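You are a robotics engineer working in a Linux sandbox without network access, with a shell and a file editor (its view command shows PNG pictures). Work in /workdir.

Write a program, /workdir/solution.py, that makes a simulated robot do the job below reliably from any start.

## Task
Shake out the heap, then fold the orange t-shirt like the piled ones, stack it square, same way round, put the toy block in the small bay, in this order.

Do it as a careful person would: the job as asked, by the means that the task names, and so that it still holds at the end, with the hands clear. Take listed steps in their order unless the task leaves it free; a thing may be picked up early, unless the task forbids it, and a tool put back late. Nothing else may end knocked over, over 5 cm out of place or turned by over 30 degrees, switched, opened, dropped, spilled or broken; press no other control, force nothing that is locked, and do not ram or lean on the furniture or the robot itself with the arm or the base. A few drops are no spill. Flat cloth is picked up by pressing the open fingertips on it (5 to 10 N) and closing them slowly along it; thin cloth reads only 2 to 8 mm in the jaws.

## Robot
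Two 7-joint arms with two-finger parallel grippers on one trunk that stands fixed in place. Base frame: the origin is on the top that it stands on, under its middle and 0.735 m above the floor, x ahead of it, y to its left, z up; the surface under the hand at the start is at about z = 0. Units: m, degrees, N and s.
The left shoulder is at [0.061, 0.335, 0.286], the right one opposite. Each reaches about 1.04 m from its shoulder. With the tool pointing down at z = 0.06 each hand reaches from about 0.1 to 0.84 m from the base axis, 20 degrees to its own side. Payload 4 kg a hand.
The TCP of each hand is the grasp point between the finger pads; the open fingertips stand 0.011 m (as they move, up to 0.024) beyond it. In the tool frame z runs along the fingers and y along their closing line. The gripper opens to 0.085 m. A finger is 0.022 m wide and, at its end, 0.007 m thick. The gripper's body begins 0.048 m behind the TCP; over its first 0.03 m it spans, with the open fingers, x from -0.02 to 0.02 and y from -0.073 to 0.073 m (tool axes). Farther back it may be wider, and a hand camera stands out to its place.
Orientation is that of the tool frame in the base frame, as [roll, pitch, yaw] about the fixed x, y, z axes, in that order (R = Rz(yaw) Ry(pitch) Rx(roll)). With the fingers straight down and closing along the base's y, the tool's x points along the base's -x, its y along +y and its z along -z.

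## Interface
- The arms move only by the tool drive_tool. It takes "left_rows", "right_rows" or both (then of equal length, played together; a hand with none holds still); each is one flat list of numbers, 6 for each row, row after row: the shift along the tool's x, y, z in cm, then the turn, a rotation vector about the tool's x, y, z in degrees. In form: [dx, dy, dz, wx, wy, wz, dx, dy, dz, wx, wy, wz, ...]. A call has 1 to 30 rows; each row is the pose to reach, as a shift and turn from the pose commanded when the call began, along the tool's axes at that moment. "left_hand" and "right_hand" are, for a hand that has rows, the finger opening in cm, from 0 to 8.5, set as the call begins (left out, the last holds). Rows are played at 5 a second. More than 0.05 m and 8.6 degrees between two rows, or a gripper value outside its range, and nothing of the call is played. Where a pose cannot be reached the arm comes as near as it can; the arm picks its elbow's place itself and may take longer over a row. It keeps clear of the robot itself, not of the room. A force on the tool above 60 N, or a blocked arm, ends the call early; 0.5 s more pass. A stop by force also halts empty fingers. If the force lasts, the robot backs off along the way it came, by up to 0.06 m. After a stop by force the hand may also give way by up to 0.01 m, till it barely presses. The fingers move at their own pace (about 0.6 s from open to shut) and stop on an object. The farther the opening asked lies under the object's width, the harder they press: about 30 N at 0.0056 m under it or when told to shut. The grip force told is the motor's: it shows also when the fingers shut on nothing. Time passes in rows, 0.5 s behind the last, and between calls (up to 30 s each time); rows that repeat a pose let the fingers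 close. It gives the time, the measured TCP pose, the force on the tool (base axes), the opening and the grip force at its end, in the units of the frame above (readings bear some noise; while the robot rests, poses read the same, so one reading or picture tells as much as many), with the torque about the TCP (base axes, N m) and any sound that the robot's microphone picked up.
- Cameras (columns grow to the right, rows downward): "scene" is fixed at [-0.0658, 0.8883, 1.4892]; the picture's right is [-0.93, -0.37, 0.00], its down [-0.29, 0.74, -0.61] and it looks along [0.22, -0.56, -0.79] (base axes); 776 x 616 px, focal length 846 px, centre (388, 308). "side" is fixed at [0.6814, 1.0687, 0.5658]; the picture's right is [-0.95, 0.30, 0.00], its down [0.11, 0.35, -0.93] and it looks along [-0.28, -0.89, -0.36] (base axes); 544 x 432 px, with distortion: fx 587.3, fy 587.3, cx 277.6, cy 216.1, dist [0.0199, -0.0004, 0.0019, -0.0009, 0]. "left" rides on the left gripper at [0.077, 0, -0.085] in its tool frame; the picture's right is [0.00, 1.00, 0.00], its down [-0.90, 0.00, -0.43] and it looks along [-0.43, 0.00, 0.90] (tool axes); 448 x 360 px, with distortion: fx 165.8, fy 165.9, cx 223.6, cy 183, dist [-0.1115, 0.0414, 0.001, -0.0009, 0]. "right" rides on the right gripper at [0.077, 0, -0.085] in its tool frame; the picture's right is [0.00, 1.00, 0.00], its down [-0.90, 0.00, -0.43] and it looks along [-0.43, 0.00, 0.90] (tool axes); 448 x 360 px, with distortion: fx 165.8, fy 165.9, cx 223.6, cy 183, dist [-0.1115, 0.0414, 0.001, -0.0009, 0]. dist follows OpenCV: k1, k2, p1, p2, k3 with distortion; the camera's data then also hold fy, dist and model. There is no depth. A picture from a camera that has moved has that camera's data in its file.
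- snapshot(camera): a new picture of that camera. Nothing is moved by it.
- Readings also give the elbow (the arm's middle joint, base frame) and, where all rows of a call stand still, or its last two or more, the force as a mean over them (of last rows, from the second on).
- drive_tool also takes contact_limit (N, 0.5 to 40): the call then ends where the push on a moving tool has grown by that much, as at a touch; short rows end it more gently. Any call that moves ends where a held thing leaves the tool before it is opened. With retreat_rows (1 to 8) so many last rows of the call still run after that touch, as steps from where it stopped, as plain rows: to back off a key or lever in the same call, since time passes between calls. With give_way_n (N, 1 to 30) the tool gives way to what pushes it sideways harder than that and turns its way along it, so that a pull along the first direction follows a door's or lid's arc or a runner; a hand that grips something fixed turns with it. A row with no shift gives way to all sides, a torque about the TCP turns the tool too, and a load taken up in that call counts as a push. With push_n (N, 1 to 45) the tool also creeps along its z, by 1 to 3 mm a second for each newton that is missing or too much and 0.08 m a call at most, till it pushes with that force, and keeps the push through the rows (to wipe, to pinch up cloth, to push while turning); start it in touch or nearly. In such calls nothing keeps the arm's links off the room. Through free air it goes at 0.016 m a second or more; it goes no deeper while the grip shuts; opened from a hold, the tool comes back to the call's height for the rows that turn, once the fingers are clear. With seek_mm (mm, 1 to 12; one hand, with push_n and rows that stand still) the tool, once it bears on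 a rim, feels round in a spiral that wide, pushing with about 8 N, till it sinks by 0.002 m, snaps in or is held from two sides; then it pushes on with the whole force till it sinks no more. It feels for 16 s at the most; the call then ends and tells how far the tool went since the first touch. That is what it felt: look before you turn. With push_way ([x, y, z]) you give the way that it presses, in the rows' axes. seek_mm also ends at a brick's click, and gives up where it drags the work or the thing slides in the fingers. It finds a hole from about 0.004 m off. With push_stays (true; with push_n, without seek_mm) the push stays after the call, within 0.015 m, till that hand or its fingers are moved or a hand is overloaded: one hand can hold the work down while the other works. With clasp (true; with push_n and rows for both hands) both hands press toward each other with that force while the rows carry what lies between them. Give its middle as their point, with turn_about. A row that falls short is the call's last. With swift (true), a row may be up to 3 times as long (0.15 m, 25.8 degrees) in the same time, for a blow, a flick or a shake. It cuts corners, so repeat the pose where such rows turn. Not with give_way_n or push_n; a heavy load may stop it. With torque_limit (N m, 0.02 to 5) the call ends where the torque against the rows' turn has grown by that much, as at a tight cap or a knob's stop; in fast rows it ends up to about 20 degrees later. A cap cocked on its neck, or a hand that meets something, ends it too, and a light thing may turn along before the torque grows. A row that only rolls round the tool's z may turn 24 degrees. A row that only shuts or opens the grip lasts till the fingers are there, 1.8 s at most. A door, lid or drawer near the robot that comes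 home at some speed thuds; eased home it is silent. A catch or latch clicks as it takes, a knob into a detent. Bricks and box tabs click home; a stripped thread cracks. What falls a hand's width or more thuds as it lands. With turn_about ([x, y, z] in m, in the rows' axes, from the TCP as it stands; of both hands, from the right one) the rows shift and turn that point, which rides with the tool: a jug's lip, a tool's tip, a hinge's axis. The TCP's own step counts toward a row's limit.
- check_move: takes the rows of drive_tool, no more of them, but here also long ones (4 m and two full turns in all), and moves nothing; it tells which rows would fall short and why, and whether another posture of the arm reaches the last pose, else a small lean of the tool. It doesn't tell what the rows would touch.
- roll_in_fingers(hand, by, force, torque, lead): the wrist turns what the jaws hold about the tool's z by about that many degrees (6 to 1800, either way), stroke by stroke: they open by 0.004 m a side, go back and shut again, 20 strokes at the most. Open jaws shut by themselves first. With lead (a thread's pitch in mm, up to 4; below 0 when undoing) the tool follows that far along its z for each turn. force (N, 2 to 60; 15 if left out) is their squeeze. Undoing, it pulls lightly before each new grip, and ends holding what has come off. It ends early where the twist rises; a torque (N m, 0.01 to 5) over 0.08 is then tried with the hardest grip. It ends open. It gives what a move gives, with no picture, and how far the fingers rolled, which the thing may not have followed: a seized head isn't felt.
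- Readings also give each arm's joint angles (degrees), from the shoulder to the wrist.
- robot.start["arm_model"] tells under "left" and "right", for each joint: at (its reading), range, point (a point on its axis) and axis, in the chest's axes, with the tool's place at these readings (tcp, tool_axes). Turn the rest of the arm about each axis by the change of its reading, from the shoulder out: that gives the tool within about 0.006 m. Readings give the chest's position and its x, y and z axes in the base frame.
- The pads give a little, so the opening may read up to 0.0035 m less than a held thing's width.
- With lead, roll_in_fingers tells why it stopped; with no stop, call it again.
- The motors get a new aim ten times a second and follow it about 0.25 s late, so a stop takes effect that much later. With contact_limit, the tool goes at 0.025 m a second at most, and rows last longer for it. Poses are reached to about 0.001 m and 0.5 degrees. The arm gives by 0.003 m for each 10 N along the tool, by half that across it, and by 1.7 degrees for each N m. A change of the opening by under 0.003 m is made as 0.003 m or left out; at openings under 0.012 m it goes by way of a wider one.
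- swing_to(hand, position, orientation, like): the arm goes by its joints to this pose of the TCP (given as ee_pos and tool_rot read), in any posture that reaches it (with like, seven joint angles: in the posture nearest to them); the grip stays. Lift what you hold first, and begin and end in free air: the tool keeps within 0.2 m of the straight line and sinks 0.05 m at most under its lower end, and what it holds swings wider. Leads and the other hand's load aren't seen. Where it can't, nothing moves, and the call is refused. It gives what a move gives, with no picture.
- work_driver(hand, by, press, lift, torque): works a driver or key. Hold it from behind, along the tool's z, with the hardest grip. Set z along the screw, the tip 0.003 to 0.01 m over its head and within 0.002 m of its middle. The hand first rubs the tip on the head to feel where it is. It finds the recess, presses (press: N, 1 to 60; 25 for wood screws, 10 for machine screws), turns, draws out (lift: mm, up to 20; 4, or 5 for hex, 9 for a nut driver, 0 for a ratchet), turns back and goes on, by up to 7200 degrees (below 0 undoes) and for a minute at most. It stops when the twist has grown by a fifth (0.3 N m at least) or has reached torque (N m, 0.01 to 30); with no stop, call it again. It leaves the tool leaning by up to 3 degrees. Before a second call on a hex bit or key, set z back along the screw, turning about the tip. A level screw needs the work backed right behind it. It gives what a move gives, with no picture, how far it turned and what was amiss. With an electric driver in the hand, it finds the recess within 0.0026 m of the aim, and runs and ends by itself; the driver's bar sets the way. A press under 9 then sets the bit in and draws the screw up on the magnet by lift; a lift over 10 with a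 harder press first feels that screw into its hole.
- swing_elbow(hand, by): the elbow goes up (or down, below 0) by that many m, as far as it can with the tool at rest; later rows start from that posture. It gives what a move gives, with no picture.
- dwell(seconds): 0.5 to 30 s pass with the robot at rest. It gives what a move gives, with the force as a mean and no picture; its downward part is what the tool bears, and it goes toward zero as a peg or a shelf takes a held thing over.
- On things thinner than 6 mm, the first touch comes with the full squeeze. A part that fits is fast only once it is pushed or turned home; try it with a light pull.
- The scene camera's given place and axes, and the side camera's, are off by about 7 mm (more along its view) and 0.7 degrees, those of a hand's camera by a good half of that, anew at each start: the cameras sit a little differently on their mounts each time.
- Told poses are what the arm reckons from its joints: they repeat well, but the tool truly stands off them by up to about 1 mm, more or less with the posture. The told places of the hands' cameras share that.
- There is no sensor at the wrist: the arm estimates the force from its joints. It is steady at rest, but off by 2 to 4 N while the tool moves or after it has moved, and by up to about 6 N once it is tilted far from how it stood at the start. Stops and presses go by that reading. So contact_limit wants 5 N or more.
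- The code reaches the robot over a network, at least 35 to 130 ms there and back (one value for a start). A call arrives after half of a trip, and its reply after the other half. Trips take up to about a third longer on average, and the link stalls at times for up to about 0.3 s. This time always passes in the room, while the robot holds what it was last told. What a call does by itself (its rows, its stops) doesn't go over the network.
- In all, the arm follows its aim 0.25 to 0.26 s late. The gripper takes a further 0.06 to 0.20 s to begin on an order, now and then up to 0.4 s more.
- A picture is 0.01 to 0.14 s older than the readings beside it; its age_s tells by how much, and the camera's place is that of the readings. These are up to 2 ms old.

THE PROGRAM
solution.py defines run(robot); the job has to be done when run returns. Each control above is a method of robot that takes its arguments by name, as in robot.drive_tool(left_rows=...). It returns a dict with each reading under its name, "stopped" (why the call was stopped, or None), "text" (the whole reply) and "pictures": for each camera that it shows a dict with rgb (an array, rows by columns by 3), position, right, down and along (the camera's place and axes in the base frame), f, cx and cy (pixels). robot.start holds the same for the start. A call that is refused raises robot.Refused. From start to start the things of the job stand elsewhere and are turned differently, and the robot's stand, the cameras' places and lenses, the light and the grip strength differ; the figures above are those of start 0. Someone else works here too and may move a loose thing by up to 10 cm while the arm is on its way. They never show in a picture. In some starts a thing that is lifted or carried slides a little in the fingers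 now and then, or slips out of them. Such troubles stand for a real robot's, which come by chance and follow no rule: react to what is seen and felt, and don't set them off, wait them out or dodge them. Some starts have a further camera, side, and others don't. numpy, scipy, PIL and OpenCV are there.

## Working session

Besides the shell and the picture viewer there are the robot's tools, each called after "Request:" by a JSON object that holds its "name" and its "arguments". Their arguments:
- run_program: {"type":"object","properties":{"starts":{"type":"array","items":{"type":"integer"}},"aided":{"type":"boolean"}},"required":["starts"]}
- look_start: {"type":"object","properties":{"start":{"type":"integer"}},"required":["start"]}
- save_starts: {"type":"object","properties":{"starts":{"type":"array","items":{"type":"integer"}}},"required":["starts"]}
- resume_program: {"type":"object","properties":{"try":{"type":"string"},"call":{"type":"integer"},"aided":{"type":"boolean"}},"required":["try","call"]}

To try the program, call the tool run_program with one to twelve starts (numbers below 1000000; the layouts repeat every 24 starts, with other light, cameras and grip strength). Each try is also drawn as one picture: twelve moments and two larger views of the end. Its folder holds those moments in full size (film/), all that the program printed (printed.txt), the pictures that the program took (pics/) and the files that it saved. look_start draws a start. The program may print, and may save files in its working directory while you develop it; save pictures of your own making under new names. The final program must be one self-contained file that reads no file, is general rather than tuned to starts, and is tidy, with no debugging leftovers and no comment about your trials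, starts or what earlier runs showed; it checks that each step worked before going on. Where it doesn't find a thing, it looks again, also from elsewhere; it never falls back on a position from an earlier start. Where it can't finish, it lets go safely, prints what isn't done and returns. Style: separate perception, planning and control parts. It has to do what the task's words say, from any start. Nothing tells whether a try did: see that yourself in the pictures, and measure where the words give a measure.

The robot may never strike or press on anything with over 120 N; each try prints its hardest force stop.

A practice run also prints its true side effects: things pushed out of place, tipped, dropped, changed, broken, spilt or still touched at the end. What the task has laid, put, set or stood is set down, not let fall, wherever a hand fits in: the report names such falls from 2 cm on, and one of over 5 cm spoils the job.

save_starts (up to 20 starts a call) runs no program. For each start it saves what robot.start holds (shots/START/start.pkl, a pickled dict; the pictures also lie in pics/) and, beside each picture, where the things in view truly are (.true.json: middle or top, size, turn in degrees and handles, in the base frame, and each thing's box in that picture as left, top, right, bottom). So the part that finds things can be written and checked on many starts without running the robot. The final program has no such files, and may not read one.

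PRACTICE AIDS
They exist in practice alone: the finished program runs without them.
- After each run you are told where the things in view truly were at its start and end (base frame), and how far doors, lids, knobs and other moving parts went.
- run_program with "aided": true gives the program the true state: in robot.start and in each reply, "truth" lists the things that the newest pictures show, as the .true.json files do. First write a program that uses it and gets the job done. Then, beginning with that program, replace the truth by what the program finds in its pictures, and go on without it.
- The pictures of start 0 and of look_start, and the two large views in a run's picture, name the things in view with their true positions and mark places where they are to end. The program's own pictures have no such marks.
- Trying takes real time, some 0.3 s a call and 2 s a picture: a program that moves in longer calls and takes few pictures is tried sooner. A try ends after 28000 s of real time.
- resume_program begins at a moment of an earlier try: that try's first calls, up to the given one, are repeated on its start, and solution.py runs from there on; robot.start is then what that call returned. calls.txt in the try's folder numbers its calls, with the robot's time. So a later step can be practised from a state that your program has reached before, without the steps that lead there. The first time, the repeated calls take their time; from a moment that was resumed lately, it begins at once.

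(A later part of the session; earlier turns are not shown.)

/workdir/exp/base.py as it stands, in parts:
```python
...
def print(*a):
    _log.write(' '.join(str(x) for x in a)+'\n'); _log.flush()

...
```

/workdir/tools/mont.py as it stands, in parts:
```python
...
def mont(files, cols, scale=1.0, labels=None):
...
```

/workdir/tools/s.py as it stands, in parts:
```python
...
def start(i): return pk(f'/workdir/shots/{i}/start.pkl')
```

```bash
cd /workdir && cat src/d_ctl.py exp/job5.py
```

```text
# ----------------------------------------------------------------- control

class Arms:
    """Plays planned motions on the robot and keeps its latest readings."""

    def __init__(self, robot):
        self.robot, self.reading = robot, robot.start
        self.pose = {hand: np.array([0, 0, 0, -180.0 * SIDE[hand], 0, 0]) for hand in HANDS}
        self.aim = {}
        self.adopt_measured()

    def measured(self, hand):
        return (np.array(self.reading[hand + "_ee_pos"], float),
                Rotation.from_euler("xyz", self.reading[hand + "_tool_rot"], degrees=True).as_matrix())

    def opening(self, hand):
        return self.reading[hand + "_grip_width"]

    def adopt_measured(self, hands=HANDS):
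        """Go on from where the hands really are."""
        for hand in hands:
            tcp, axes = self.aim[hand] = self.measured(hand)
            lean = normalised(axes[:2, 2]) * math.degrees(math.acos(min(1, -axes[2, 2])))
            pose = np.r_[tcp + TCP_TO_TIP * axes[:, 2], self.pose[hand][3], lean]
            turn = tool_axes(pose).T @ axes
            pose[3] -= heading_of(turn[:2, 0])
            pose[2] -= fingertip(pose, axes)[2] - pose[2]
            self.pose[hand] = pose

    def drive(self, paths, **options):
        """Pass these poses, one a row."""
        for first in range(0, len(paths["left"]), 30):
            aims = {}
            for hand in HANDS:
                poses = np.array(paths[hand][first:first + 30])
                axes = tool_axes(poses)
                tcp = fingertip(poses, axes) - TCP_TO_TIP * axes[:, :, 2]
                origin, frame = self.aim[hand]
                turns = Rotation.from_matrix(frame.T @ axes).as_rotvec(degrees=True)
                options[hand + "_rows"] = np.c_[100 * (tcp - origin) @ frame, turns].round(4).ravel().tolist()
                aims[hand] = poses[-1], (tcp[-1], axes[-1])
            self.reading = self.robot.drive_tool(**options)
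            for hand in HANDS:
                self.pose[hand], self.aim[hand] = aims[hand]
            astray = [hand for hand in HANDS if np.linalg.norm(self.measured(hand)[0] - self.aim[hand][0]) > 0.025]
            if self.reading["stopped"] or astray:
                self.adopt_measured(HANDS if self.reading["stopped"] else astray)
                raise Setback(self.reading["stopped"] or "a hand fell short of its path")

    def rows(self, motion):
        paths = {hand: [self.pose[hand]] for hand in HANDS}
        for beat in motion:
            turn = 24 if beat.pace == SWIFT else 8
            changes = {hand: beat.ways[hand] - paths[hand][-1] for hand in HANDS}
            count = max(max(np.linalg.norm(change[:3]) / beat.pace, np.linalg.norm(change[3:]) * 1.15 / turn)
                        for change in changes.values())
            count = max(1, math.ceil(count - 1e-6))
            for hand, change in changes.items():
                paths[hand] += [paths[hand][-1] + change * (k + 1) / count for k in range(count)]
        return {hand: path[1:] for hand, path in paths.items()}

    def play(self, motion):
        """One call for each run of beats with the same grip and speed; a pinch is a call of its own."""
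        runs = []
        for beat in motion:
            if runs and beat.grip is None and runs[-1][0].grip != 0 and (beat.pace == SWIFT) == (runs[-1][0].pace == SWIFT):
                runs[-1].append(beat)
            else:
                runs.append([beat])
        for run in runs:
            options = {"swift": True} if run[0].pace == SWIFT else {}
            if run[0].grip is not None:
                options.update({hand + "_hand": 100 * run[0].grip for hand in HANDS})
            self.drive(self.rows(run), **options)
            yield run[0].grip

    def view(self, hand):
        return View(self.robot.snapshot(camera=hand)["pictures"][hand], self.opening(hand))


import os, re, pickle, time
_log = open('log.txt', 'w')
def log(*a):
    _log.write(' '.join(str(x) for x in a) + '\n'); _log.flush()
np.set_printoptions(precision=3, suppress=True, linewidth=200)

class Tap:
    def __init__(s, robot):
        s.r = robot; s.start = robot.start; s.Refused = robot.Refused; s.tag = 'x'; s.truth = {}; s.n = 0; s.note(robot.start)
    def note(s, r):
        t = r.get('truth') or []
        for th in (t.get('things', t) if isinstance(t, dict) else t): s.truth[th['name']] = th
    def snapshot(s, camera):
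        r = s.r.snapshot(camera=camera); s.note(r); s.n += 1
        pickle.dump(r['pictures'][camera], open(f'{s.tag}_{camera}.pkl', 'wb')); return r
    def __getattr__(s, name):
        def call(**k):
            t = time.time(); r = getattr(s.r, name)(**k); s.n += 1
            log('   #%d' % s.n, name, len(k.get('left_rows', [])) // 6, {a: b for a, b in k.items() if 'rows' not in a}, 't', r.get('time_s'), 'real %.0f' % (time.time() - t), r.get('stopped'))
            if 'left_ee_pos' in r:
                for h in HANDS: log('     ', h[0], r[h + '_ee_pos'], r[h + '_contact_force'], 'w', r[h + '_grip_width'], r[h + '_gripper_force'], np.round(r[h + '_joint angles']).astype(int))
            extra = [l for l in r['text'].split('\n') if l and not l.startswith(('left_', 'right_', 'time_s', 'chest')) and 'joints allow' not in l]
            if extra: log('      !', extra)
            return r
        return call

def F(f): return '%s %.1f' % (f.origin, f.heading) + (' %.3f x %.3f' % (f.length, f.width) if hasattr(f, 'length') else '')

def explain(room, motion):
    g = globals(); real = g['penalty']; out = []
    names = 'far near j6 j7 az j2 shelf back side table fixed'.split()
    for k, b in enumerate(motion):
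        B = {}; row = []
        for h in HANDS:
            got = []; g['penalty'] = lambda x: (got.append(float(np.max(x))), real(x))[1]
            B[h] = room.posture(h, b.ways[h][None])[0][0]; g['penalty'] = real
            row += ['%s.%s %.3f' % (h[0], n, v) for n, v in zip(names, got) if v > 0.006]
        d = np.linalg.norm(B['left'][:, None] - B['right'], axis=2) - RADII[:, None] - RADII
        if d.min() < 0.014: row.append('pair%s %.3f' % (list(map(int, np.unravel_index(d.argmin(), d.shape))), d.min()))
        if row: out.append('%d%s:' % (k, '*' if b.grip == 0 else '') + ' '.join(row))
    if out: log('     ?', ' | '.join(out))

def run(robot):
    number = int(re.search(r'start(\d+)', os.getcwd()).group(1))
    robot = Tap(robot); arms = Arms(robot)
    VARY(number // 24 % 12); log('tune', TUNE)
    fixed = [View(p) for n, p in robot.start['pictures'].items() if n not in HANDS]
    first = [View(robot.start['pictures'][h], 0.085) for h in HANDS]
    wall = find_back_wall(first + fixed); room = Room(wall, arms.pose['right'])
    def do(name, choices, peek=False):
        worst, motion = plan_motion(room, choices, arms.pose); log(name, 'strain %.1f' % worst); explain(room, motion); [log('    ', h[0], ' '.join('%d:%d,%d' % (b.ways[h][3], *np.rint(b.ways[h][4:])) + ('*' if b.grip == 0 else '') for b in motion)) for h in HANDS]
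        cut = [k for k, b in enumerate(motion) if b.grip and k > 2]
        if peek and cut:
            for grip in arms.play(motion[:cut[-1]]): pass
            robot.tag = name + '_held'; arms.view('left'); arms.view('right'); motion = motion[cut[-1]:]
        for grip in arms.play(motion): pass
    def look(name, middle, heading):
        robot.tag = name; do('look ' + name, [overview(middle, heading)]); v = [arms.view(h) for h in HANDS]
        t = robot.truth.get('orange t-shirt'); log('  truth', t['centre'], t['own_corners'], t['neck'], t['lies_open'], t['top_z'])
        return v
    spot = spot_cloth(first + fixed); ahead, left = wall.local(spot)
    views = look('heap', wall.at(min(ahead, -0.3), left), wall.heading)
    wall = room.wall = find_back_wall(first + fixed + views); room.side_wall = Room(wall, np.array(robot.start['right_ee_pos'])).side_wall
    heap = find_cloth(views, TABLE_GRID, 0.005)
    t = robot.truth['folded teal t-shirt']; pile = Box(t['centre'], t['yaw'] + 90, 0.205, 0.172)
    tray = Box(pile.at(-0.031), pile.heading, 0.36, 0.25); room.widen(tray.corners(), 0.045)
    block = find_block(first + views + fixed, wall)
    room.things['block'] = [(*block.origin, 0.02, 0.035)]
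    solids = [tray, Box(block.origin, 0, 0.05, 0.05), Box((0, 0), 0, 0.14, 0.18)] + [Box(SHOULDER[h], 0, 0.1, 0.1) for h in HANDS]
    t0 = time.time(); laid, cost = choose_work_place(room, free_room(first + views, heap, solids))
    log('wall', F(wall), 'side', room.side_wall, 'block', F(block), 'laid', F(laid), 'cost %.0f' % cost, '%.0fs' % (time.time() - t0))
    sh = robot.truth['orange t-shirt']; H = Frame(sh['centre'], heading_of(np.array(sh['neck']) - sh['centre']))
    do('shake', [shake_out({'left': H.at(-0.074, 0.078), 'right': H.at(0.088, -0.074)}, laid)])
    s = Spread(cloth_outline(look('s1', laid.at(-0.16), laid.heading), laid.at(-0.2), 0.004), laid.heading)
    log('s1', F(s.frame), 'w %.3f len %.3f' % (s.width, s.length), F(s.top), s.cuff(1), s.cuff(-1))
    do('flap', open_collar(s.frame, s.top, TUNE['flap_press']))
    s = Spread(cloth_outline(look('s2', s.frame.at(-0.21), s.frame.heading), s.frame.at(-0.2), 0.004), s.frame.heading)
    log('s2', F(s.frame), 'w %.3f len %.3f' % (s.width, s.length), F(s.top), s.cuff(1), s.cuff(-1))
    for sign in (1, -1):
        do('side%d' % sign, fold_side(s.frame, sign, s.side(sign, -0.025), s.cuff(sign)), True)
    out = cloth_outline(look('s3', s.frame.at(-0.21), s.frame.heading), s.frame.at(-0.2), 0.008)
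    strip = fitted_box(out, s.frame.heading); loc = strip.local(out)
    log('s3', F(strip), 'widths', [round(np.ptp(loc[abs(loc[:, 0] - a) < 0.005, 1]), 3) for a in np.linspace(-0.17, 0.18, 6)])
    sho = {h: (loc[abs(loc[:, 1] - 0.068 * SIDE[h]) < 0.008, 0].min() + 0.003, 0.068 * SIDE[h]) for h in HANDS}; log(sho)
    do('half', fold_in_half(strip, sho), True)
    out = cloth_outline(look('s4', strip.at(0.1), strip.heading), strip.at(0.1), 0.015)
    packet = fitted_box(out, strip.heading); loc = packet.local(out)
    near = loc[abs(loc[:, 0] - packet.length / 2 + TUNE['carry_back']) < 0.012, 1]
    edges = {1: near.max(), -1: -near.min()}; log('s4', F(packet), edges)
    do('stack', stack(packet, edges, pile), True)
    robot.tag = 's5'; v = pile.axes[1]
    do('look s5', [[Beat({'left': Way(pile.at(0, 0.42), 0.25, pile.heading), 'right': Way(pile.at(-0.02, -0.06), 0.3, pile.heading + 90)})]])
    v = [arms.view('right')]
    t = robot.truth.get('orange t-shirt'); log('  truth', t['centre'], t['own_corners'], t['neck'], t['lies_open'], t['top_z'])
    end = fitted_box(cloth_outline(v, pile.origin, 0.06), pile.heading)
    log('s5', F(end), 'off', pile.local(end.origin), '%.1f' % wrap(end.heading - pile.heading))

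def VARY(k):
    TUNE['flap_press'] = 0.006
    TUNE['flap_half'] = (0.085, 0.11)[k % 2]
    TUNE['flap_drag'] = (0.015, 0.035)[k // 2 % 2]
    TUNE['side_lean'] = (25, 40, 10)[k % 3]
    TUNE['side_stroke'] = (((0, 0), (0.002, 0), (0.02, 0.004), (0.035, 0.05)), ((0, 0), (0.002, 0), (0.03, 0.012), (0.04, 0.05)))[k // 3 % 2]
    TUNE['carry_tilt'] = (20, 35)[k // 6]
    TUNE['carry_press'] = (0.0, -0.003)[k % 2]
    TUNE['carry_back'] = (0.03, 0.045)[k // 2 % 2]
```

```bash
cd /workdir && ls runs/ | tail -14; ls runs/009_start235 runs/009_start235/film; cat tools/stages.py; cat runs/009_start185/log.txt; cat runs/009_start202/log.txt
```

```text
008_start44
008_start68
009_start133
009_start15
009_start156
009_start185
009_start202
009_start235
009_start24
009_start245
009_start284
009_start49
009_start80
009_start99
runs/009_start235:
calls.txt
film
film.png
half_held_left.pkl
half_held_right.pkl
heap_left.pkl
heap_right.pkl
log.txt
pics
printed.txt
s1_left.pkl
s1_right.pkl
s2_left.pkl
s2_right.pkl
s3_left.pkl
s3_right.pkl
s4_left.pkl
s4_right.pkl
s5_right.pkl
side-1_held_left.pkl
side-1_held_right.pkl
side1_held_left.pkl
side1_held_right.pkl
solution.py
stack_held_left.pkl
stack_held_right.pkl

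runs/009_start235/film:
00_0s.png
01_22s.png
02_29s.png
03_44s.png
04_58s.png
05_73s.png
06_78s.png
07_91s.png
08_106s.png
09_122s.png
10_130s.png
11_142s.png
"""python -m tools.stages RUN tags [starts]: overhead views of the shirt at the tagged looks."""
from tools.s import *
S=mod()
def fused(d,tag,size=0.56,res=0.002,z=0.005,heading=None,centre=None):
    P=[pk(f) for f in sorted(glob.glob(f'{d}/{tag}_left.pkl')+glob.glob(f'{d}/{tag}_right.pkl'))]
    if not P: return None
    V=[S.View(p,0.03) for p in P]
    if centre is None:
        m=S.find_cloth(V,S.TABLE_GRID,z); centre=S.TABLE_GRID.points[m].mean(0) if m is not None else np.mean([p['position'][:2] for p in P],0)
    if heading is None: heading=S.heading_of(P[0]['position']-P[1]['position'])-90 if len(P)>1 else 0
    size=np.broadcast_to(size,2)
    g=S.Grid(S.Box(centre,heading,*size),res); X=np.dstack([g.points,np.full(g.points.shape[:2],z)]); out=np.zeros(X.shape); best=np.full(X.shape[:2],9.)
    for v in V:
        u,w=v.project(X); im=cv2.remap(v.camera['rgb'].astype(np.float32),u,w,cv2.INTER_CUBIC)*np.median(v.image/(v.camera['rgb']+4.),axis=(0,1))
        dist=np.linalg.norm(X-v.position,axis=2)+(cv2.remap(v.clear,u,w,cv2.INTER_LINEAR)<0.99)-0.15*(v is V[-1]); k=dist<best; out[k]=im[k]; best=np.minimum(best,dist)
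    return np.ascontiguousarray(np.clip(out*235,0,255).astype(np.uint8)[::-1,::-1,::-1])
if __name__=='__main__':
    run=int(sys.argv[1]); tags=sys.argv[2].split(','); res=float(sys.argv[3]); cols=int(sys.argv[4]); only=sys.argv[5:]
    ims=[];lab=[]
    for t in tags:
        for d in dirs(run):
            n=d.split('start')[-1]
            if only and n not in only: continue
            small=t[:2] in ('s4','s5','he')
            o=fused(d,t,0.34 if small else 0.54,res*(0.34/0.54 if small else 1),z=0.06 if t[:2]=='s5' else 0.015 if t[:2]=='s4' else 0.005)
            if o is not None: ims.append(o); lab.append(n+' '+t)
    cv2.imwrite('out/a.png',mont(ims,cols,1.0,lab))
tune {'flap_half': 0.11, 'flap_drag': 0.035, 'flap_stroke': ((0, 0), (0.002, 0), (0.03, 0.004), (0.045, 0.05)), 'side_slack': 0.016, 'side_stroke': ((0, 0), (0.002, 0), (0.02, 0.004), (0.035, 0.05)), 'side_lean': 40, 'half_stroke': ((0, 0), (0.002, 0), (0.025, 0.004), (0.04, 0.05)), 'half_over': 0.008, 'carry_tilt': 35, 'carry_back': 0.045, 'carry_open': 0.032, 'carry_in': 0.006, 'carry_press': -0.003, 'carry_land': 0.006, 'carry_stroke': ((0, 0), (0.002, 0), (0.025, 0.002), (0.035, 0.05)), 'flap_press': 0.006}
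look heap strain 0.0
     l -141:0,-1 -102:0,-2 -64:0,-3 -25:9,-9 13:10,-3 51:0,-7 90:0,-8
     r 141:0,1 102:0,2 64:0,3 25:0,5 -12:0,6 -51:0,7 -89:0,8
   #1 drive_tool 30 {'left_hand': 2.0, 'right_hand': 2.0} t 2.8 real 3 None
      l [0.5371, 0.0622, 0.3194] [0.6, -1.6, -1.1] w 0.0201 0.0 [24 33 -9 59  3 87 84]
      r [0.4858, -0.3571, 0.3393] [-0.5, 0.3, -0.6] w 0.0201 0.0 [  39   56  117   84  -57  117 -175]
      ! ['right hand out of reach, approached as far as the arm can: row 10 (row 10: joint 6, 7 at its end (1 is at the shoulder); short by 0.011 m and 8.0 degrees)']
tune {'flap_half': 0.085, 'flap_drag': 0.015, 'flap_stroke': ((0, 0), (0.002, 0), (0.03, 0.004), (0.045, 0.05)), 'side_slack': 0.016, 'side_stroke': ((0, 0), (0.002, 0), (0.02, 0.004), (0.035, 0.05)), 'side_lean': 10, 'half_stroke': ((0, 0), (0.002, 0), (0.025, 0.004), (0.04, 0.05)), 'half_over': 0.008, 'carry_tilt': 35, 'carry_back': 0.03, 'carry_open': 0.032, 'carry_in': 0.006, 'carry_press': 0.0, 'carry_land': 0.006, 'carry_stroke': ((0, 0), (0.002, 0), (0.025, 0.002), (0.035, 0.05)), 'flap_press': 0.006}
look heap strain 2.7
     ? 0:l.az 0.007
     l -142:-11,29 -104:-7,10 -66:-4,6 -28:0,-5 9:-1,-6 46:-1,-7 84:-1,-8
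     r 140:0,1 101:0,2 62:0,3 22:0,5 -16:3,15 -55:9,12 -95:12,17
   #1 drive_tool 30 {'left_hand': 2.0, 'right_hand': 2.0} t 6.4 real 5 None
      l [0.3608, 0.548, 0.3355] [-0.4, 0.6, -0.8] w 0.02 0.1 [  14   65  133   93  -51  117 -175]
      r [0.4593, 0.0484, 0.308] [-1.0, -2.1, 1.1] w 0.0195 0.0 [ 52  32  18  63 -12  84  40]
      ! ['left hand out of reach, approached as far as the arm can: row 18 (row 18: joint 6, 7 at its end (1 is at the shoulder); short by 0.005 m and 2.0 degrees)']
```

```bash
cd /workdir && python - <<'E'
from tools.s import *
for i in range(24):
    s=start(i)
    print(i, [ (np.round(s[h+'_ee_pos'],2).tolist(), np.round(s[h+'_joint angles']).astype(int).tolist(), round(s[h+'_tool_rot'][2])) for h in ('left','right')])
E
python -m tools.stages 9 s4,s5 0.0016 6 15 24 99 235 80 284; cat tools/s.py
```

```text
0 [([0.44, 0.13, 0.35], [9, 18, -26, 79, 8, 84, 145], -180), ([0.42, -0.18, 0.32], [-13, 17, -47, 90, 12, 79, 145], -180)]
1 [([0.45, 0.31, 0.31], [-48, 39, -92, 91, 39, 90, 136], -180), ([0.37, -0.09, 0.37], [24, 11, -18, 83, 3, 86, 138], -180)]
2 [([0.37, 0.08, 0.35], [24, 12, -19, 85, 4, 83, 137], 180), ([0.46, -0.28, 0.28], [-41, 40, -84, 93, 40, 84, 134], 180)]
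3 [([0.39, 0.24, 0.35], [-24, 8, -45, 92, 6, 83, 158], -180), ([0.44, -0.12, 0.33], [10, 20, -28, 80, 9, 82, 143], 180)]
4 [([0.47, 0.28, 0.36], [-34, 24, -65, 80, 22, 89, 152], -180), ([0.46, -0.07, 0.28], [20, 26, -22, 80, 10, 75, 138], 180)]
5 [([0.41, 0.21, 0.35], [-10, 11, -36, 88, 6, 83, 154], 180), ([0.44, -0.12, 0.32], [3, 21, -37, 82, 13, 80, 140], 180)]
6 [([0.44, 0.12, 0.31], [6, 21, -32, 83, 11, 79, 141], 180), ([0.4, -0.23, 0.37], [-40, 18, -76, 88, 18, 88, 143], -180)]
7 [([0.43, 0.17, 0.27], [-3, 19, -37, 96, 12, 69, 144], 180), ([0.49, -0.23, 0.28], [-26, 34, -66, 85, 31, 80, 139], 180)]
8 [([0.45, 0.11, 0.31], [8, 22, -31, 82, 11, 79, 141], -180), ([0.48, -0.25, 0.31], [-32, 34, -74, 84, 32, 86, 139], 180)]
9 [([0.46, 0.29, 0.29], [-39, 28, -70, 91, 27, 80, 147], -180), ([0.44, -0.12, 0.29], [4, 22, -35, 85, 13, 76, 139], -180)]
10 [([0.42, 0.48, 0.27], [3, 14, 33, 99, -8, 69, -148], 180), ([0.38, -0.0, 0.35], [46, 20, 0, 75, 0, 85, 134], 180)]
11 [([0.45, 0.3, 0.37], [-44, 27, -78, 81, 27, 92, 148], -180), ([0.54, -0.08, 0.28], [12, 36, -29, 66, 17, 82, 141], 180)]
12 [([0.41, 0.21, 0.27], [-16, 14, -42, 101, 10, 69, 151], 180), ([0.36, -0.1, 0.35], [21, 10, -19, 87, 3, 83, 139], 180)]
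13 [([0.45, 0.1, 0.3], [7, 24, -34, 83, 13, 77, 138], -180), ([0.46, -0.29, 0.32], [-42, 34, -82, 87, 34, 88, 140], 180)]
14 [([0.47, 0.35, 0.31], [46, 25, 75, 90, -24, 83, -150], 180), ([0.43, -0.16, 0.33], [-6, 19, -44, 85, 13, 81, 142], -180)]
15 [([0.43, 0.16, 0.3], [-6, 19, -41, 90, 13, 76, 143], -180), ([0.5, -0.21, 0.28], [-17, 30, -52, 83, 24, 78, 143], 180)]
16 [([0.26, 0.76, 0.26], [-52, 25, 21, 83, -9, 73, -107], 180), ([0.37, -0.04, 0.32], [40, 17, -3, 84, 1, 79, 136], 180)]
17 [([0.46, 0.06, 0.37], [24, 24, -16, 66, 6, 92, 141], -180), ([0.38, -0.26, 0.34], [122, -30, 76, 98, 29, 90, 131], 180)]
18 [([0.42, 0.18, 0.35], [-6, 15, -39, 85, 9, 83, 148], 180), ([0.36, -0.1, 0.34], [20, 11, -21, 89, 4, 81, 138], -180)]
19 [([0.43, 0.15, 0.34], [0, 18, -36, 83, 10, 82, 144], -180), ([0.47, -0.28, 0.28], [-40, 39, -83, 91, 38, 85, 134], 180)]
20 [([0.44, 0.14, 0.28], [4, 20, -30, 91, 10, 72, 144], 180), ([0.48, -0.25, 0.29], [-30, 33, -70, 86, 31, 82, 140], 180)]
21 [([0.33, 0.18, 0.37], [24, 0, -6, 95, 0, 84, 151], 180), ([0.45, -0.11, 0.32], [9, 22, -30, 80, 11, 81, 140], 180)]
22 [([0.43, 0.16, 0.33], [-1, 16, -33, 86, 9, 80, 147], 180), ([0.48, -0.26, 0.33], [-36, 35, -80, 82, 34, 90, 138], 180)]
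23 [([0.4, 0.53, 0.35], [-10, 12, 26, 86, -5, 84, -144], -180), ([0.38, 0.01, 0.29], [47, 22, 0, 82, 0, 76, 133], 180)]
from tools.v import *
import json,time
def mod(parts=('a_head','b_see')):
    g={}; exec(compile(''.join(open(f'/workdir/src/{p}.py').read() for p in parts),'src','exec'),g)
    import types; return types.SimpleNamespace(**g)
def truth(i):
    T={}
    for f in glob.glob(f'/workdir/shots/{i}/pics/*.true.json'):
        for t in json.load(open(f))['things']: T[t['name']]=t
    return T
def start(i): return pk(f'/workdir/shots/{i}/start.pkl')
```

View /workdir/out/a.png

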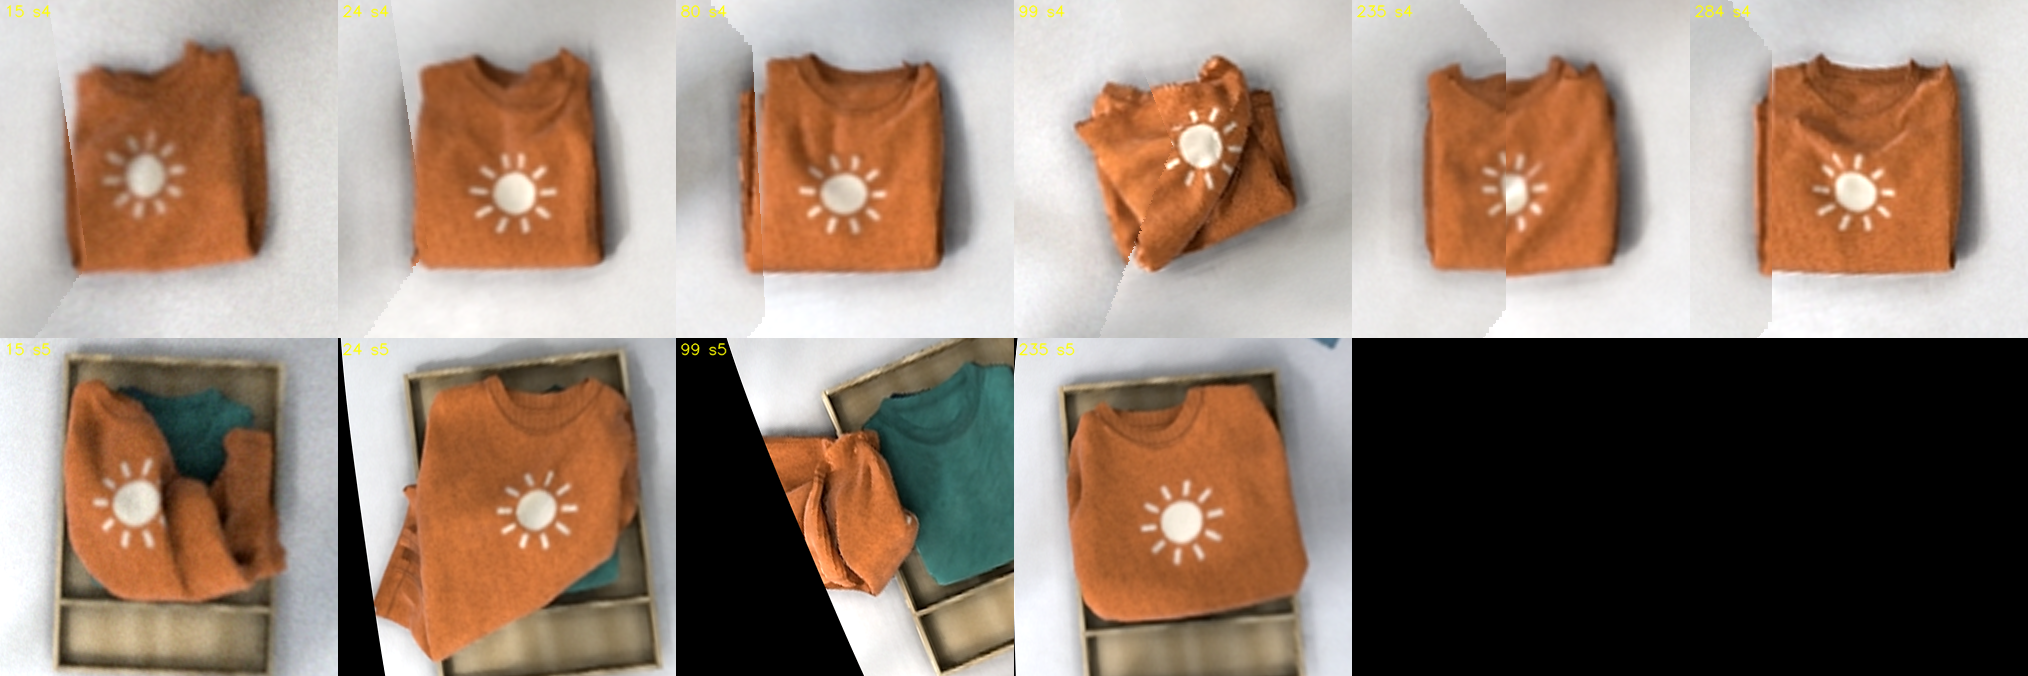

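```bash
cd /workdir && for s in 235 24 15 284; do echo == $s; sed -n '/^s4/,$p' runs/009_start$s/log.txt | cut -c1-260; done; python - <<'E'
from tools.s import *
ims=[];lab=[]
for s in (235,24,15):
    for h in ('left','right'):
        ims.append(pk(f'runs/009_start{s}/stack_held_{h}.pkl')['rgb'][...,::-1].copy()); lab.append(f'{s} {h}')
    f=sorted(glob.glob(f'runs/009_start{s}/film/*.png'))
    for k in (-2,-1):
        ims.append(cv2.resize(cv2.imread(f[k]),(448,360))); lab.append(f[k][-12:])
cv2.imwrite('out/a.png',mont(ims,4,1.0,lab))
E
```

```text
== 235
s4 [0.488 0.091] 35.9 0.190 x 0.190 {1: np.float64(0.08817003734814202), -1: np.float64(0.0945976995478967)}
stack strain 0.6
     l 94:10,-14 65:15,-21 35:21,-28 35:21,-28 35:21,-28 35:21,-28 35:21,-28* 35:26,-24 35:25,-25 35:27,-12 35:34,-6 35:43,0 35:43,0 30:42,-3 25:41,-7 20:40,-10 15:42,-23 10:40,-27 6:38,-31 6:37,-31 6:32,-32 6:26,-33 6:20,-33 6:14,-34 6:8,-34 6:4,-35 6:4,-35 6
     r -25:7,13 5:7,20 35:2,32 35:-12,34 35:-12,34 35:-12,34 35:-12,34* 35:-7,38 35:0,43 35:0,43 35:7,48 35:7,49 35:8,49 30:12,47 25:16,45 20:10,40 15:7,27 10:2,15 6:4,5 6:13,6 6:17,7 6:21,7 6:15,7 6:9,6 6:4,5 6:-1,5 6:-1,5 6:-1,5 6:-10,4 6:-20,3
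   #48 drive_tool 20 {'left_hand': 3.2, 'right_hand': 3.2} t 120.6 real 11 None
      l [0.4836, 0.2077, 0.0303] [-0.9, 3.3, 7.3] w 0.0325 0.4 [-39  58 -51 130 -42 -15  18]
      r [0.5977, 0.0446, 0.0324] [1.3, 1.7, 6.0] w 0.0315 0.0 [ -4  80 -64  60  30  58   1]
   #49 drive_tool 1 {'left_hand': 0, 'right_hand': 0} t 121.8 real 14 None
      l [0.4839, 0.2066, 0.0286] [2.0, -1.1, 2.5] w 0.0045 21.9 [-39  58 -52 130 -41 -16  18]
      r [0.5967, 0.0444, 0.0297] [-0.5, 2.4, 3.5] w 0.004 21.6 [ -4  80 -64  61  30  58   1]
   #50 drive_tool 30 {} t 130.3 real 82 None
      l [0.2433, -0.3352, 0.2806] [1.5, -2.0, 0.4] w 0.004 21.8 [ 65  43 -45  82 -95 -65  37]
      r [0.2738, -0.5188, 0.2814] [0.6, 2.4, 2.2] w 0.004 22.3 [-112   44 -110  111   35   83    0]
   #51 drive_tool 14 {} t 133.7 real 36 None
      l [0.4141, -0.317, 0.0755] [1.1, -0.2, 2.6] w 0.004 22.1 [  28   70  -60   76 -110  -34   75]
      r [0.4352, -0.5018, 0.0796] [-1.4, -0.5, 10.0] w 0.004 21.7 [-68  57 -70 107  56  63 -18]
   #54 drive_tool 6 {'left_hand': 3.0, 'right_hand': 3.0} t 137.0 real 33 None
      l [0.4106, -0.2811, 0.1251] [1.6, 0.1, 1.0] w 0.03 0.1 [  23   64  -64   82 -113  -37   76]
      r [0.446, -0.5357, 0.1297] [0.3, 4.0, 3.1] w 0.03 0.1 [-55  60 -64  81  46  92  -7]
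look s5 strain 0.0
     l 6:3,-26 6:2,-17 6:1,-9 6:1,-10
     r 28:-15,2 51:-10,1 73:-5,1 96:-10,-1
   #55 drive_tool 16 {} t 141.6 real 5 None
      l [0.3152, 0.0027, 0.2744] [0.5, 0.8, 1.3] w 0.03 0.0 [  -6   37  -88  100 -141  -71   85]
      r [0.3501, -0.4803, 0.324] [-0.5, 1.3, 0.6] w 0.03 0.1 [ -76   43 -100   93   39  104   72]
  truth [0.346, -0.432, 0.063] [[0.35, -0.47, 0.048], [0.424, -0.468, 0.048], [0.361, -0.445, 0.047], [0.294, -0.354, 0.047]] [0.461, -0.397, 0.048] 0.31 0.097
s5 [ 0.367 -0.416] 10.3 0.221 x 0.219 off [0.007 0.002] 4.3
== 24
s4 [0.527 0.101] 28.7 0.196 x 0.177 {1: np.float64(0.08196760356429589), -1: np.float64(0.08275995894819863)}
stack strain 0.6
     l 97:5,-10 74:7,-12 51:8,-15 28:10,-18 28:10,-18 28:10,-18 28:10,-18 28:10,-18* 28:16,-14 28:23,-10 28:31,-6 28:39,-1 28:40,-1 28:40,-1 25:40,-3 21:39,-5 18:39,-8 14:38,-10 11:38,-13 8:39,-25 8:38,-25 8:31,-16 8:25,-17 8:19,-18 8:13,-18 8:8,-19 8:3,-20 8:
     r -37:1,13 -15:7,12 6:4,17 28:-1,22 28:-10,18 28:-10,18 28:-10,18 28:-10,18* 28:-4,21 28:4,25 28:12,29 28:20,34 28:21,34 28:21,34 25:23,33 21:21,40 18:14,36 14:16,35 11:10,22 8:5,1 8:14,2 8:18,3 8:22,3 8:14,12 8:9,11 8:3,11 8:-1,10 8:-1,10 8:-1,10 8:0,0 8
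   #48 drive_tool 20 {'left_hand': 3.2, 'right_hand': 3.2} t 124.1 real 9 None
      l [0.5463, 0.208, 0.0287] [-0.9, -0.7, 7.5] w 0.0319 0.6 [ -8  44 -17 108 -15  18 -18]
      r [0.6279, 0.0589, 0.0289] [-1.9, -0.1, 4.9] w 0.0324 0.1 [ 15  74 -36  41  16  70  -4]
   #49 drive_tool 1 {'left_hand': 0, 'right_hand': 0} t 125.7 real 20 None
      l [0.547, 0.2068, 0.0287] [1.0, -1.7, 4.9] w 0.0036 30.9 [ -8  44 -18 108 -15  18 -18]
      r [0.6276, 0.0607, 0.0293] [-1.2, 1.3, 5.3] w 0.0024 30.3 [ 15  74 -37  42  16  70  -4]
   #50 drive_tool 30 {} t 133.1 real 61 None
      l [0.2988, -0.3281, 0.2876] [0.6, -3.1, 1.1] w 0.0036 30.7 [110  45  52  73  -3  43 -86]
      r [0.3332, -0.4894, 0.2894] [0.7, 2.9, 0.7] w 0.0019 30.4 [-107   28  -97  108   22   72   14]
   #51 drive_tool 15 {} t 136.6 real 32 None
      l [0.4709, -0.3254, 0.0778] [0.6, -1.7, -0.2] w 0.0036 30.9 [ 58  64  12  44 -24  56 -51]
      r [0.4945, -0.4888, 0.0776] [-1.9, 2.0, 2.1] w 0.0019 30.8 [-57  55 -56  94  39  59  -1]
   #54 drive_tool 6 {'left_hand': 3.0, 'right_hand': 3.0} t 139.2 real 17 None
      l [0.4656, -0.2898, 0.1265] [0.8, -2.0, 0.0] w 0.0295 0.1 [ 57  56  11  54 -24  55 -49]
      r [0.4982, -0.5195, 0.1277] [-0.3, 0.5, -1.3] w 0.03 0.1 [-55  46 -55  94  42  62  -4]
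look s5 strain 0.0
     l 8:2,-15 8:1,-10 8:1,-5 8:0,0
     r 30:0,0 53:0,0 75:0,0 98:0,0
   #55 drive_tool 16 {} t 143.0 real 5 None
      l [0.3566, -0.0014, 0.2742] [-0.6, -1.5, 1.3] w 0.0295 0.2 [ 62  20  20  88  -7  72 -49]
      r [0.4039, -0.4804, 0.3244] [0.3, 0.5, -2.0] w 0.03 0.0 [-76  40 -97  92  40  93  78]
  truth [0.379, -0.392, 0.052] [[0.332, -0.271, 0.012], [0.37, -0.281, 0.023], [0.367, -0.499, 0.048], [0.407, -0.349, 0.062]] [0.515, -0.434, 0.048] 0.39 0.086
s5 [ 0.396 -0.392] -9.5 0.256 x 0.203 off [-0.015  0.028] -17.5
== 15
s4 [0.564 0.168] 17.4 0.197 x 0.194 {1: np.float64(0.07997091141200206), -1: np.float64(0.09398307631496812)}
stack strain 0.5
     l 83:3,-11 61:4,-13 39:5,-16 17:6,-19 17:6,-19 17:6,-19 17:6,-19 17:6,-19* 17:12,-17 17:21,-14 17:30,-12 17:29,-12 17:26,-2 17:27,-2 14:26,-3 12:36,-2 9:37,-14 6:37,-15 4:36,-17 1:35,-19 -1:35,-21 -1:34,-21 -1:28,-20 -1:22,-20 -1:16,-20 -1:10,-20 -1:4,-20
     r -51:4,13 -28:1,15 -5:7,16 17:4,22 17:4,22 17:4,22 17:4,22 17:4,22* 17:10,24 17:9,24 17:18,26 17:17,26 17:17,26 17:18,27 14:19,26 12:20,25 9:11,22 6:2,20 4:3,20 1:-5,10 -1:-5,0 -1:4,0 -1:8,0 -1:12,0 -1:16,0 -1:10,0 -1:5,0 -1:0,0 -1:0,0 -1:0,0 -1:0,0 -1:0
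   #48 drive_tool 19 {'left_hand': 3.2, 'right_hand': 3.2} t 122.7 real 9 None
      l [0.6059, 0.2672, 0.0299] [-3.1, -0.2, 1.8] w 0.0315 0.0 [-11  50 -11  92 -18  36   1]
      r [0.6543, 0.0959, 0.031] [0.7, 0.1, -0.7] w 0.0318 0.0 [ 18  67 -26  54   9  48 -14]
   #49 drive_tool 1 {'left_hand': 0, 'right_hand': 0} t 128.3 real 57 None
      l [0.6058, 0.2668, 0.0297] [-1.5, -0.7, 1.6] w 0.0059 11.6 [-11  50 -12  92 -18  36   1]
      r [0.6543, 0.0957, 0.0311] [0.4, 1.0, 0.5] w 0.0028 29.9 [ 18  67 -26  54   9  48 -14]
   #50 drive_tool 30 {} t 135.5 real 66 None
      l [0.3621, -0.2768, 0.2268] [-2.5, 0.3, -1.9] w 0.0049 29.5 [ 71  36  -2  81  34  38 -94]
      r [0.3671, -0.4457, 0.2248] [0.7, 0.5, -1.2] w 0.0028 29.7 [-45   5 -22 119  -2  49  23]
   #51 drive_tool 10 {} t 138.8 real 27 None
      l [0.4833, -0.2786, 0.0769] [-2.2, 0.2, 0.8] w 0.0049 29.7 [ 41  64 -25  51  12  53 -54]
      r [0.4799, -0.4479, 0.0766] [0.4, -1.1, 1.0] w 0.0028 29.7 [-26  36 -15 106  14  40   2]
   #54 drive_tool 5 {'left_hand': 3.0, 'right_hand': 3.0} t 142.0 real 17 None
      l [0.4838, -0.243, 0.127] [-0.6, 1.3, -3.4] w 0.0301 0.0 [ 37  57 -26  57  10  54 -53]
      r [0.4796, -0.4786, 0.1267] [1.0, 0.5, -2.3] w 0.0301 0.0 [-20  30  -9 105  20  46  -4]
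look s5 strain 0.0
     l -1:0,-15 -1:0,-10 -1:0,-5 -1:0,0
     r 21:0,-7 44:0,-5 66:0,-2 89:0,0
   #55 drive_tool 16 {} t 146.0 real 3 None
      l [0.4204, 0.0612, 0.2737] [-2.4, -0.2, -3.2] w 0.0301 0.0 [ 19  23 -26  86  10  73 -45]
      r [0.392, -0.4179, 0.3231] [1.1, -0.1, -0.9] w 0.0301 0.0 [-45   7 -33  97   4  77 100]
  truth [0.384, -0.357, 0.069] [[0.346, -0.449, 0.046], [0.469, -0.42, 0.056], [0.39, -0.404, 0.061], [0.401, -0.313, 0.051]] [0.487, -0.328, 0.048] 0.24 0.12
s5 [ 0.387 -0.364] -6.0 0.174 x 0.206 off [-0.026 -0.005] -5.0
== 284
s4 [0.484 0.025] 34.9 0.198 x 0.201 {1: np.float64(0.10184160318771927), -1: np.float64(0.0998794805067015)}
stack strain 0.4
     l 95:10,-14 65:15,-21 34:20,-29 34:20,-29 34:20,-29 34:20,-29 34:20,-29* 34:26,-25 34:27,-12 34:35,-6 34:34,-7 34:42,-1 34:43,-1 30:42,-3 26:45,-16 21:44,-19 17:42,-22 12:41,-26 8:39,-29 4:37,-32 4:36,-33 4:30,-33 4:24,-33 4:18,-34 4:12,-34 4:17,-34 4:12,
     r -24:-10,14 5:-5,22 34:-6,26 34:-20,29 34:-20,29 34:-20,29 34:-20,29* 34:-14,33 34:-7,38 34:0,43 34:8,48 34:8,48 34:9,49 30:12,47 26:16,45 21:19,44 17:25,33 12:30,21 8:43,11 4:65,0 4:54,-1 4:38,-2 4:22,7 4:16,6 4:10,6 4:4,5 4:0,5 4:0,5 4:0,5 4:-10,4 4:-1
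   #48 drive_tool 20 {'left_hand': 3.2, 'right_hand': 3.2} t 121.7 real 10 None
      l [0.4649, 0.1467, 0.0298] [-2.5, 3.4, 5.8] w 0.0328 0.3 [-26  55 -47 132 -26 -21  -8]
      r [0.5905, -0.0336, 0.03] [0.1, 0.3, 2.8] w 0.0324 0.0 [ -7  81 -65  55  32  73   2]
   #49 drive_tool 1 {'left_hand': 0, 'right_hand': 0} t 122.9 real 10 None
      l [0.4655, 0.1451, 0.0283] [-0.8, 0.5, 0.9] w 0.0016 29.0 [-26  56 -47 132 -26 -21  -8]
      r [0.5896, -0.0333, 0.0279] [0.2, 2.1, -0.8] w 0.0036 28.3 [ -7  81 -65  55  32  73   2]
   #50 drive_tool 30 {} t 128.5 real 54 stopped in row 18 (right hand): the arm was blocked (upper arm on something outside); the commanded pose is now the measured one
      l [0.3416, -0.0726, 0.2727] [-1.8, -0.9, 1.1] w 0.0016 28.6 [  52   18  -34  115 -108  -56   23]
      r [0.4346, -0.2558, 0.2737] [0.9, 0.0, -1.0] w 0.0036 29.0 [-78  57 -98 117  21  44   6]
      ! ['the right upper arm leant on something, up to 155 N', 'hardest press of base, trunk or arm so far: 154 N', 'stops so far: 1', 'stopped in row 18 (right hand): the arm was blocked (upper arm on something outside); the commanded pose is now the measure
```

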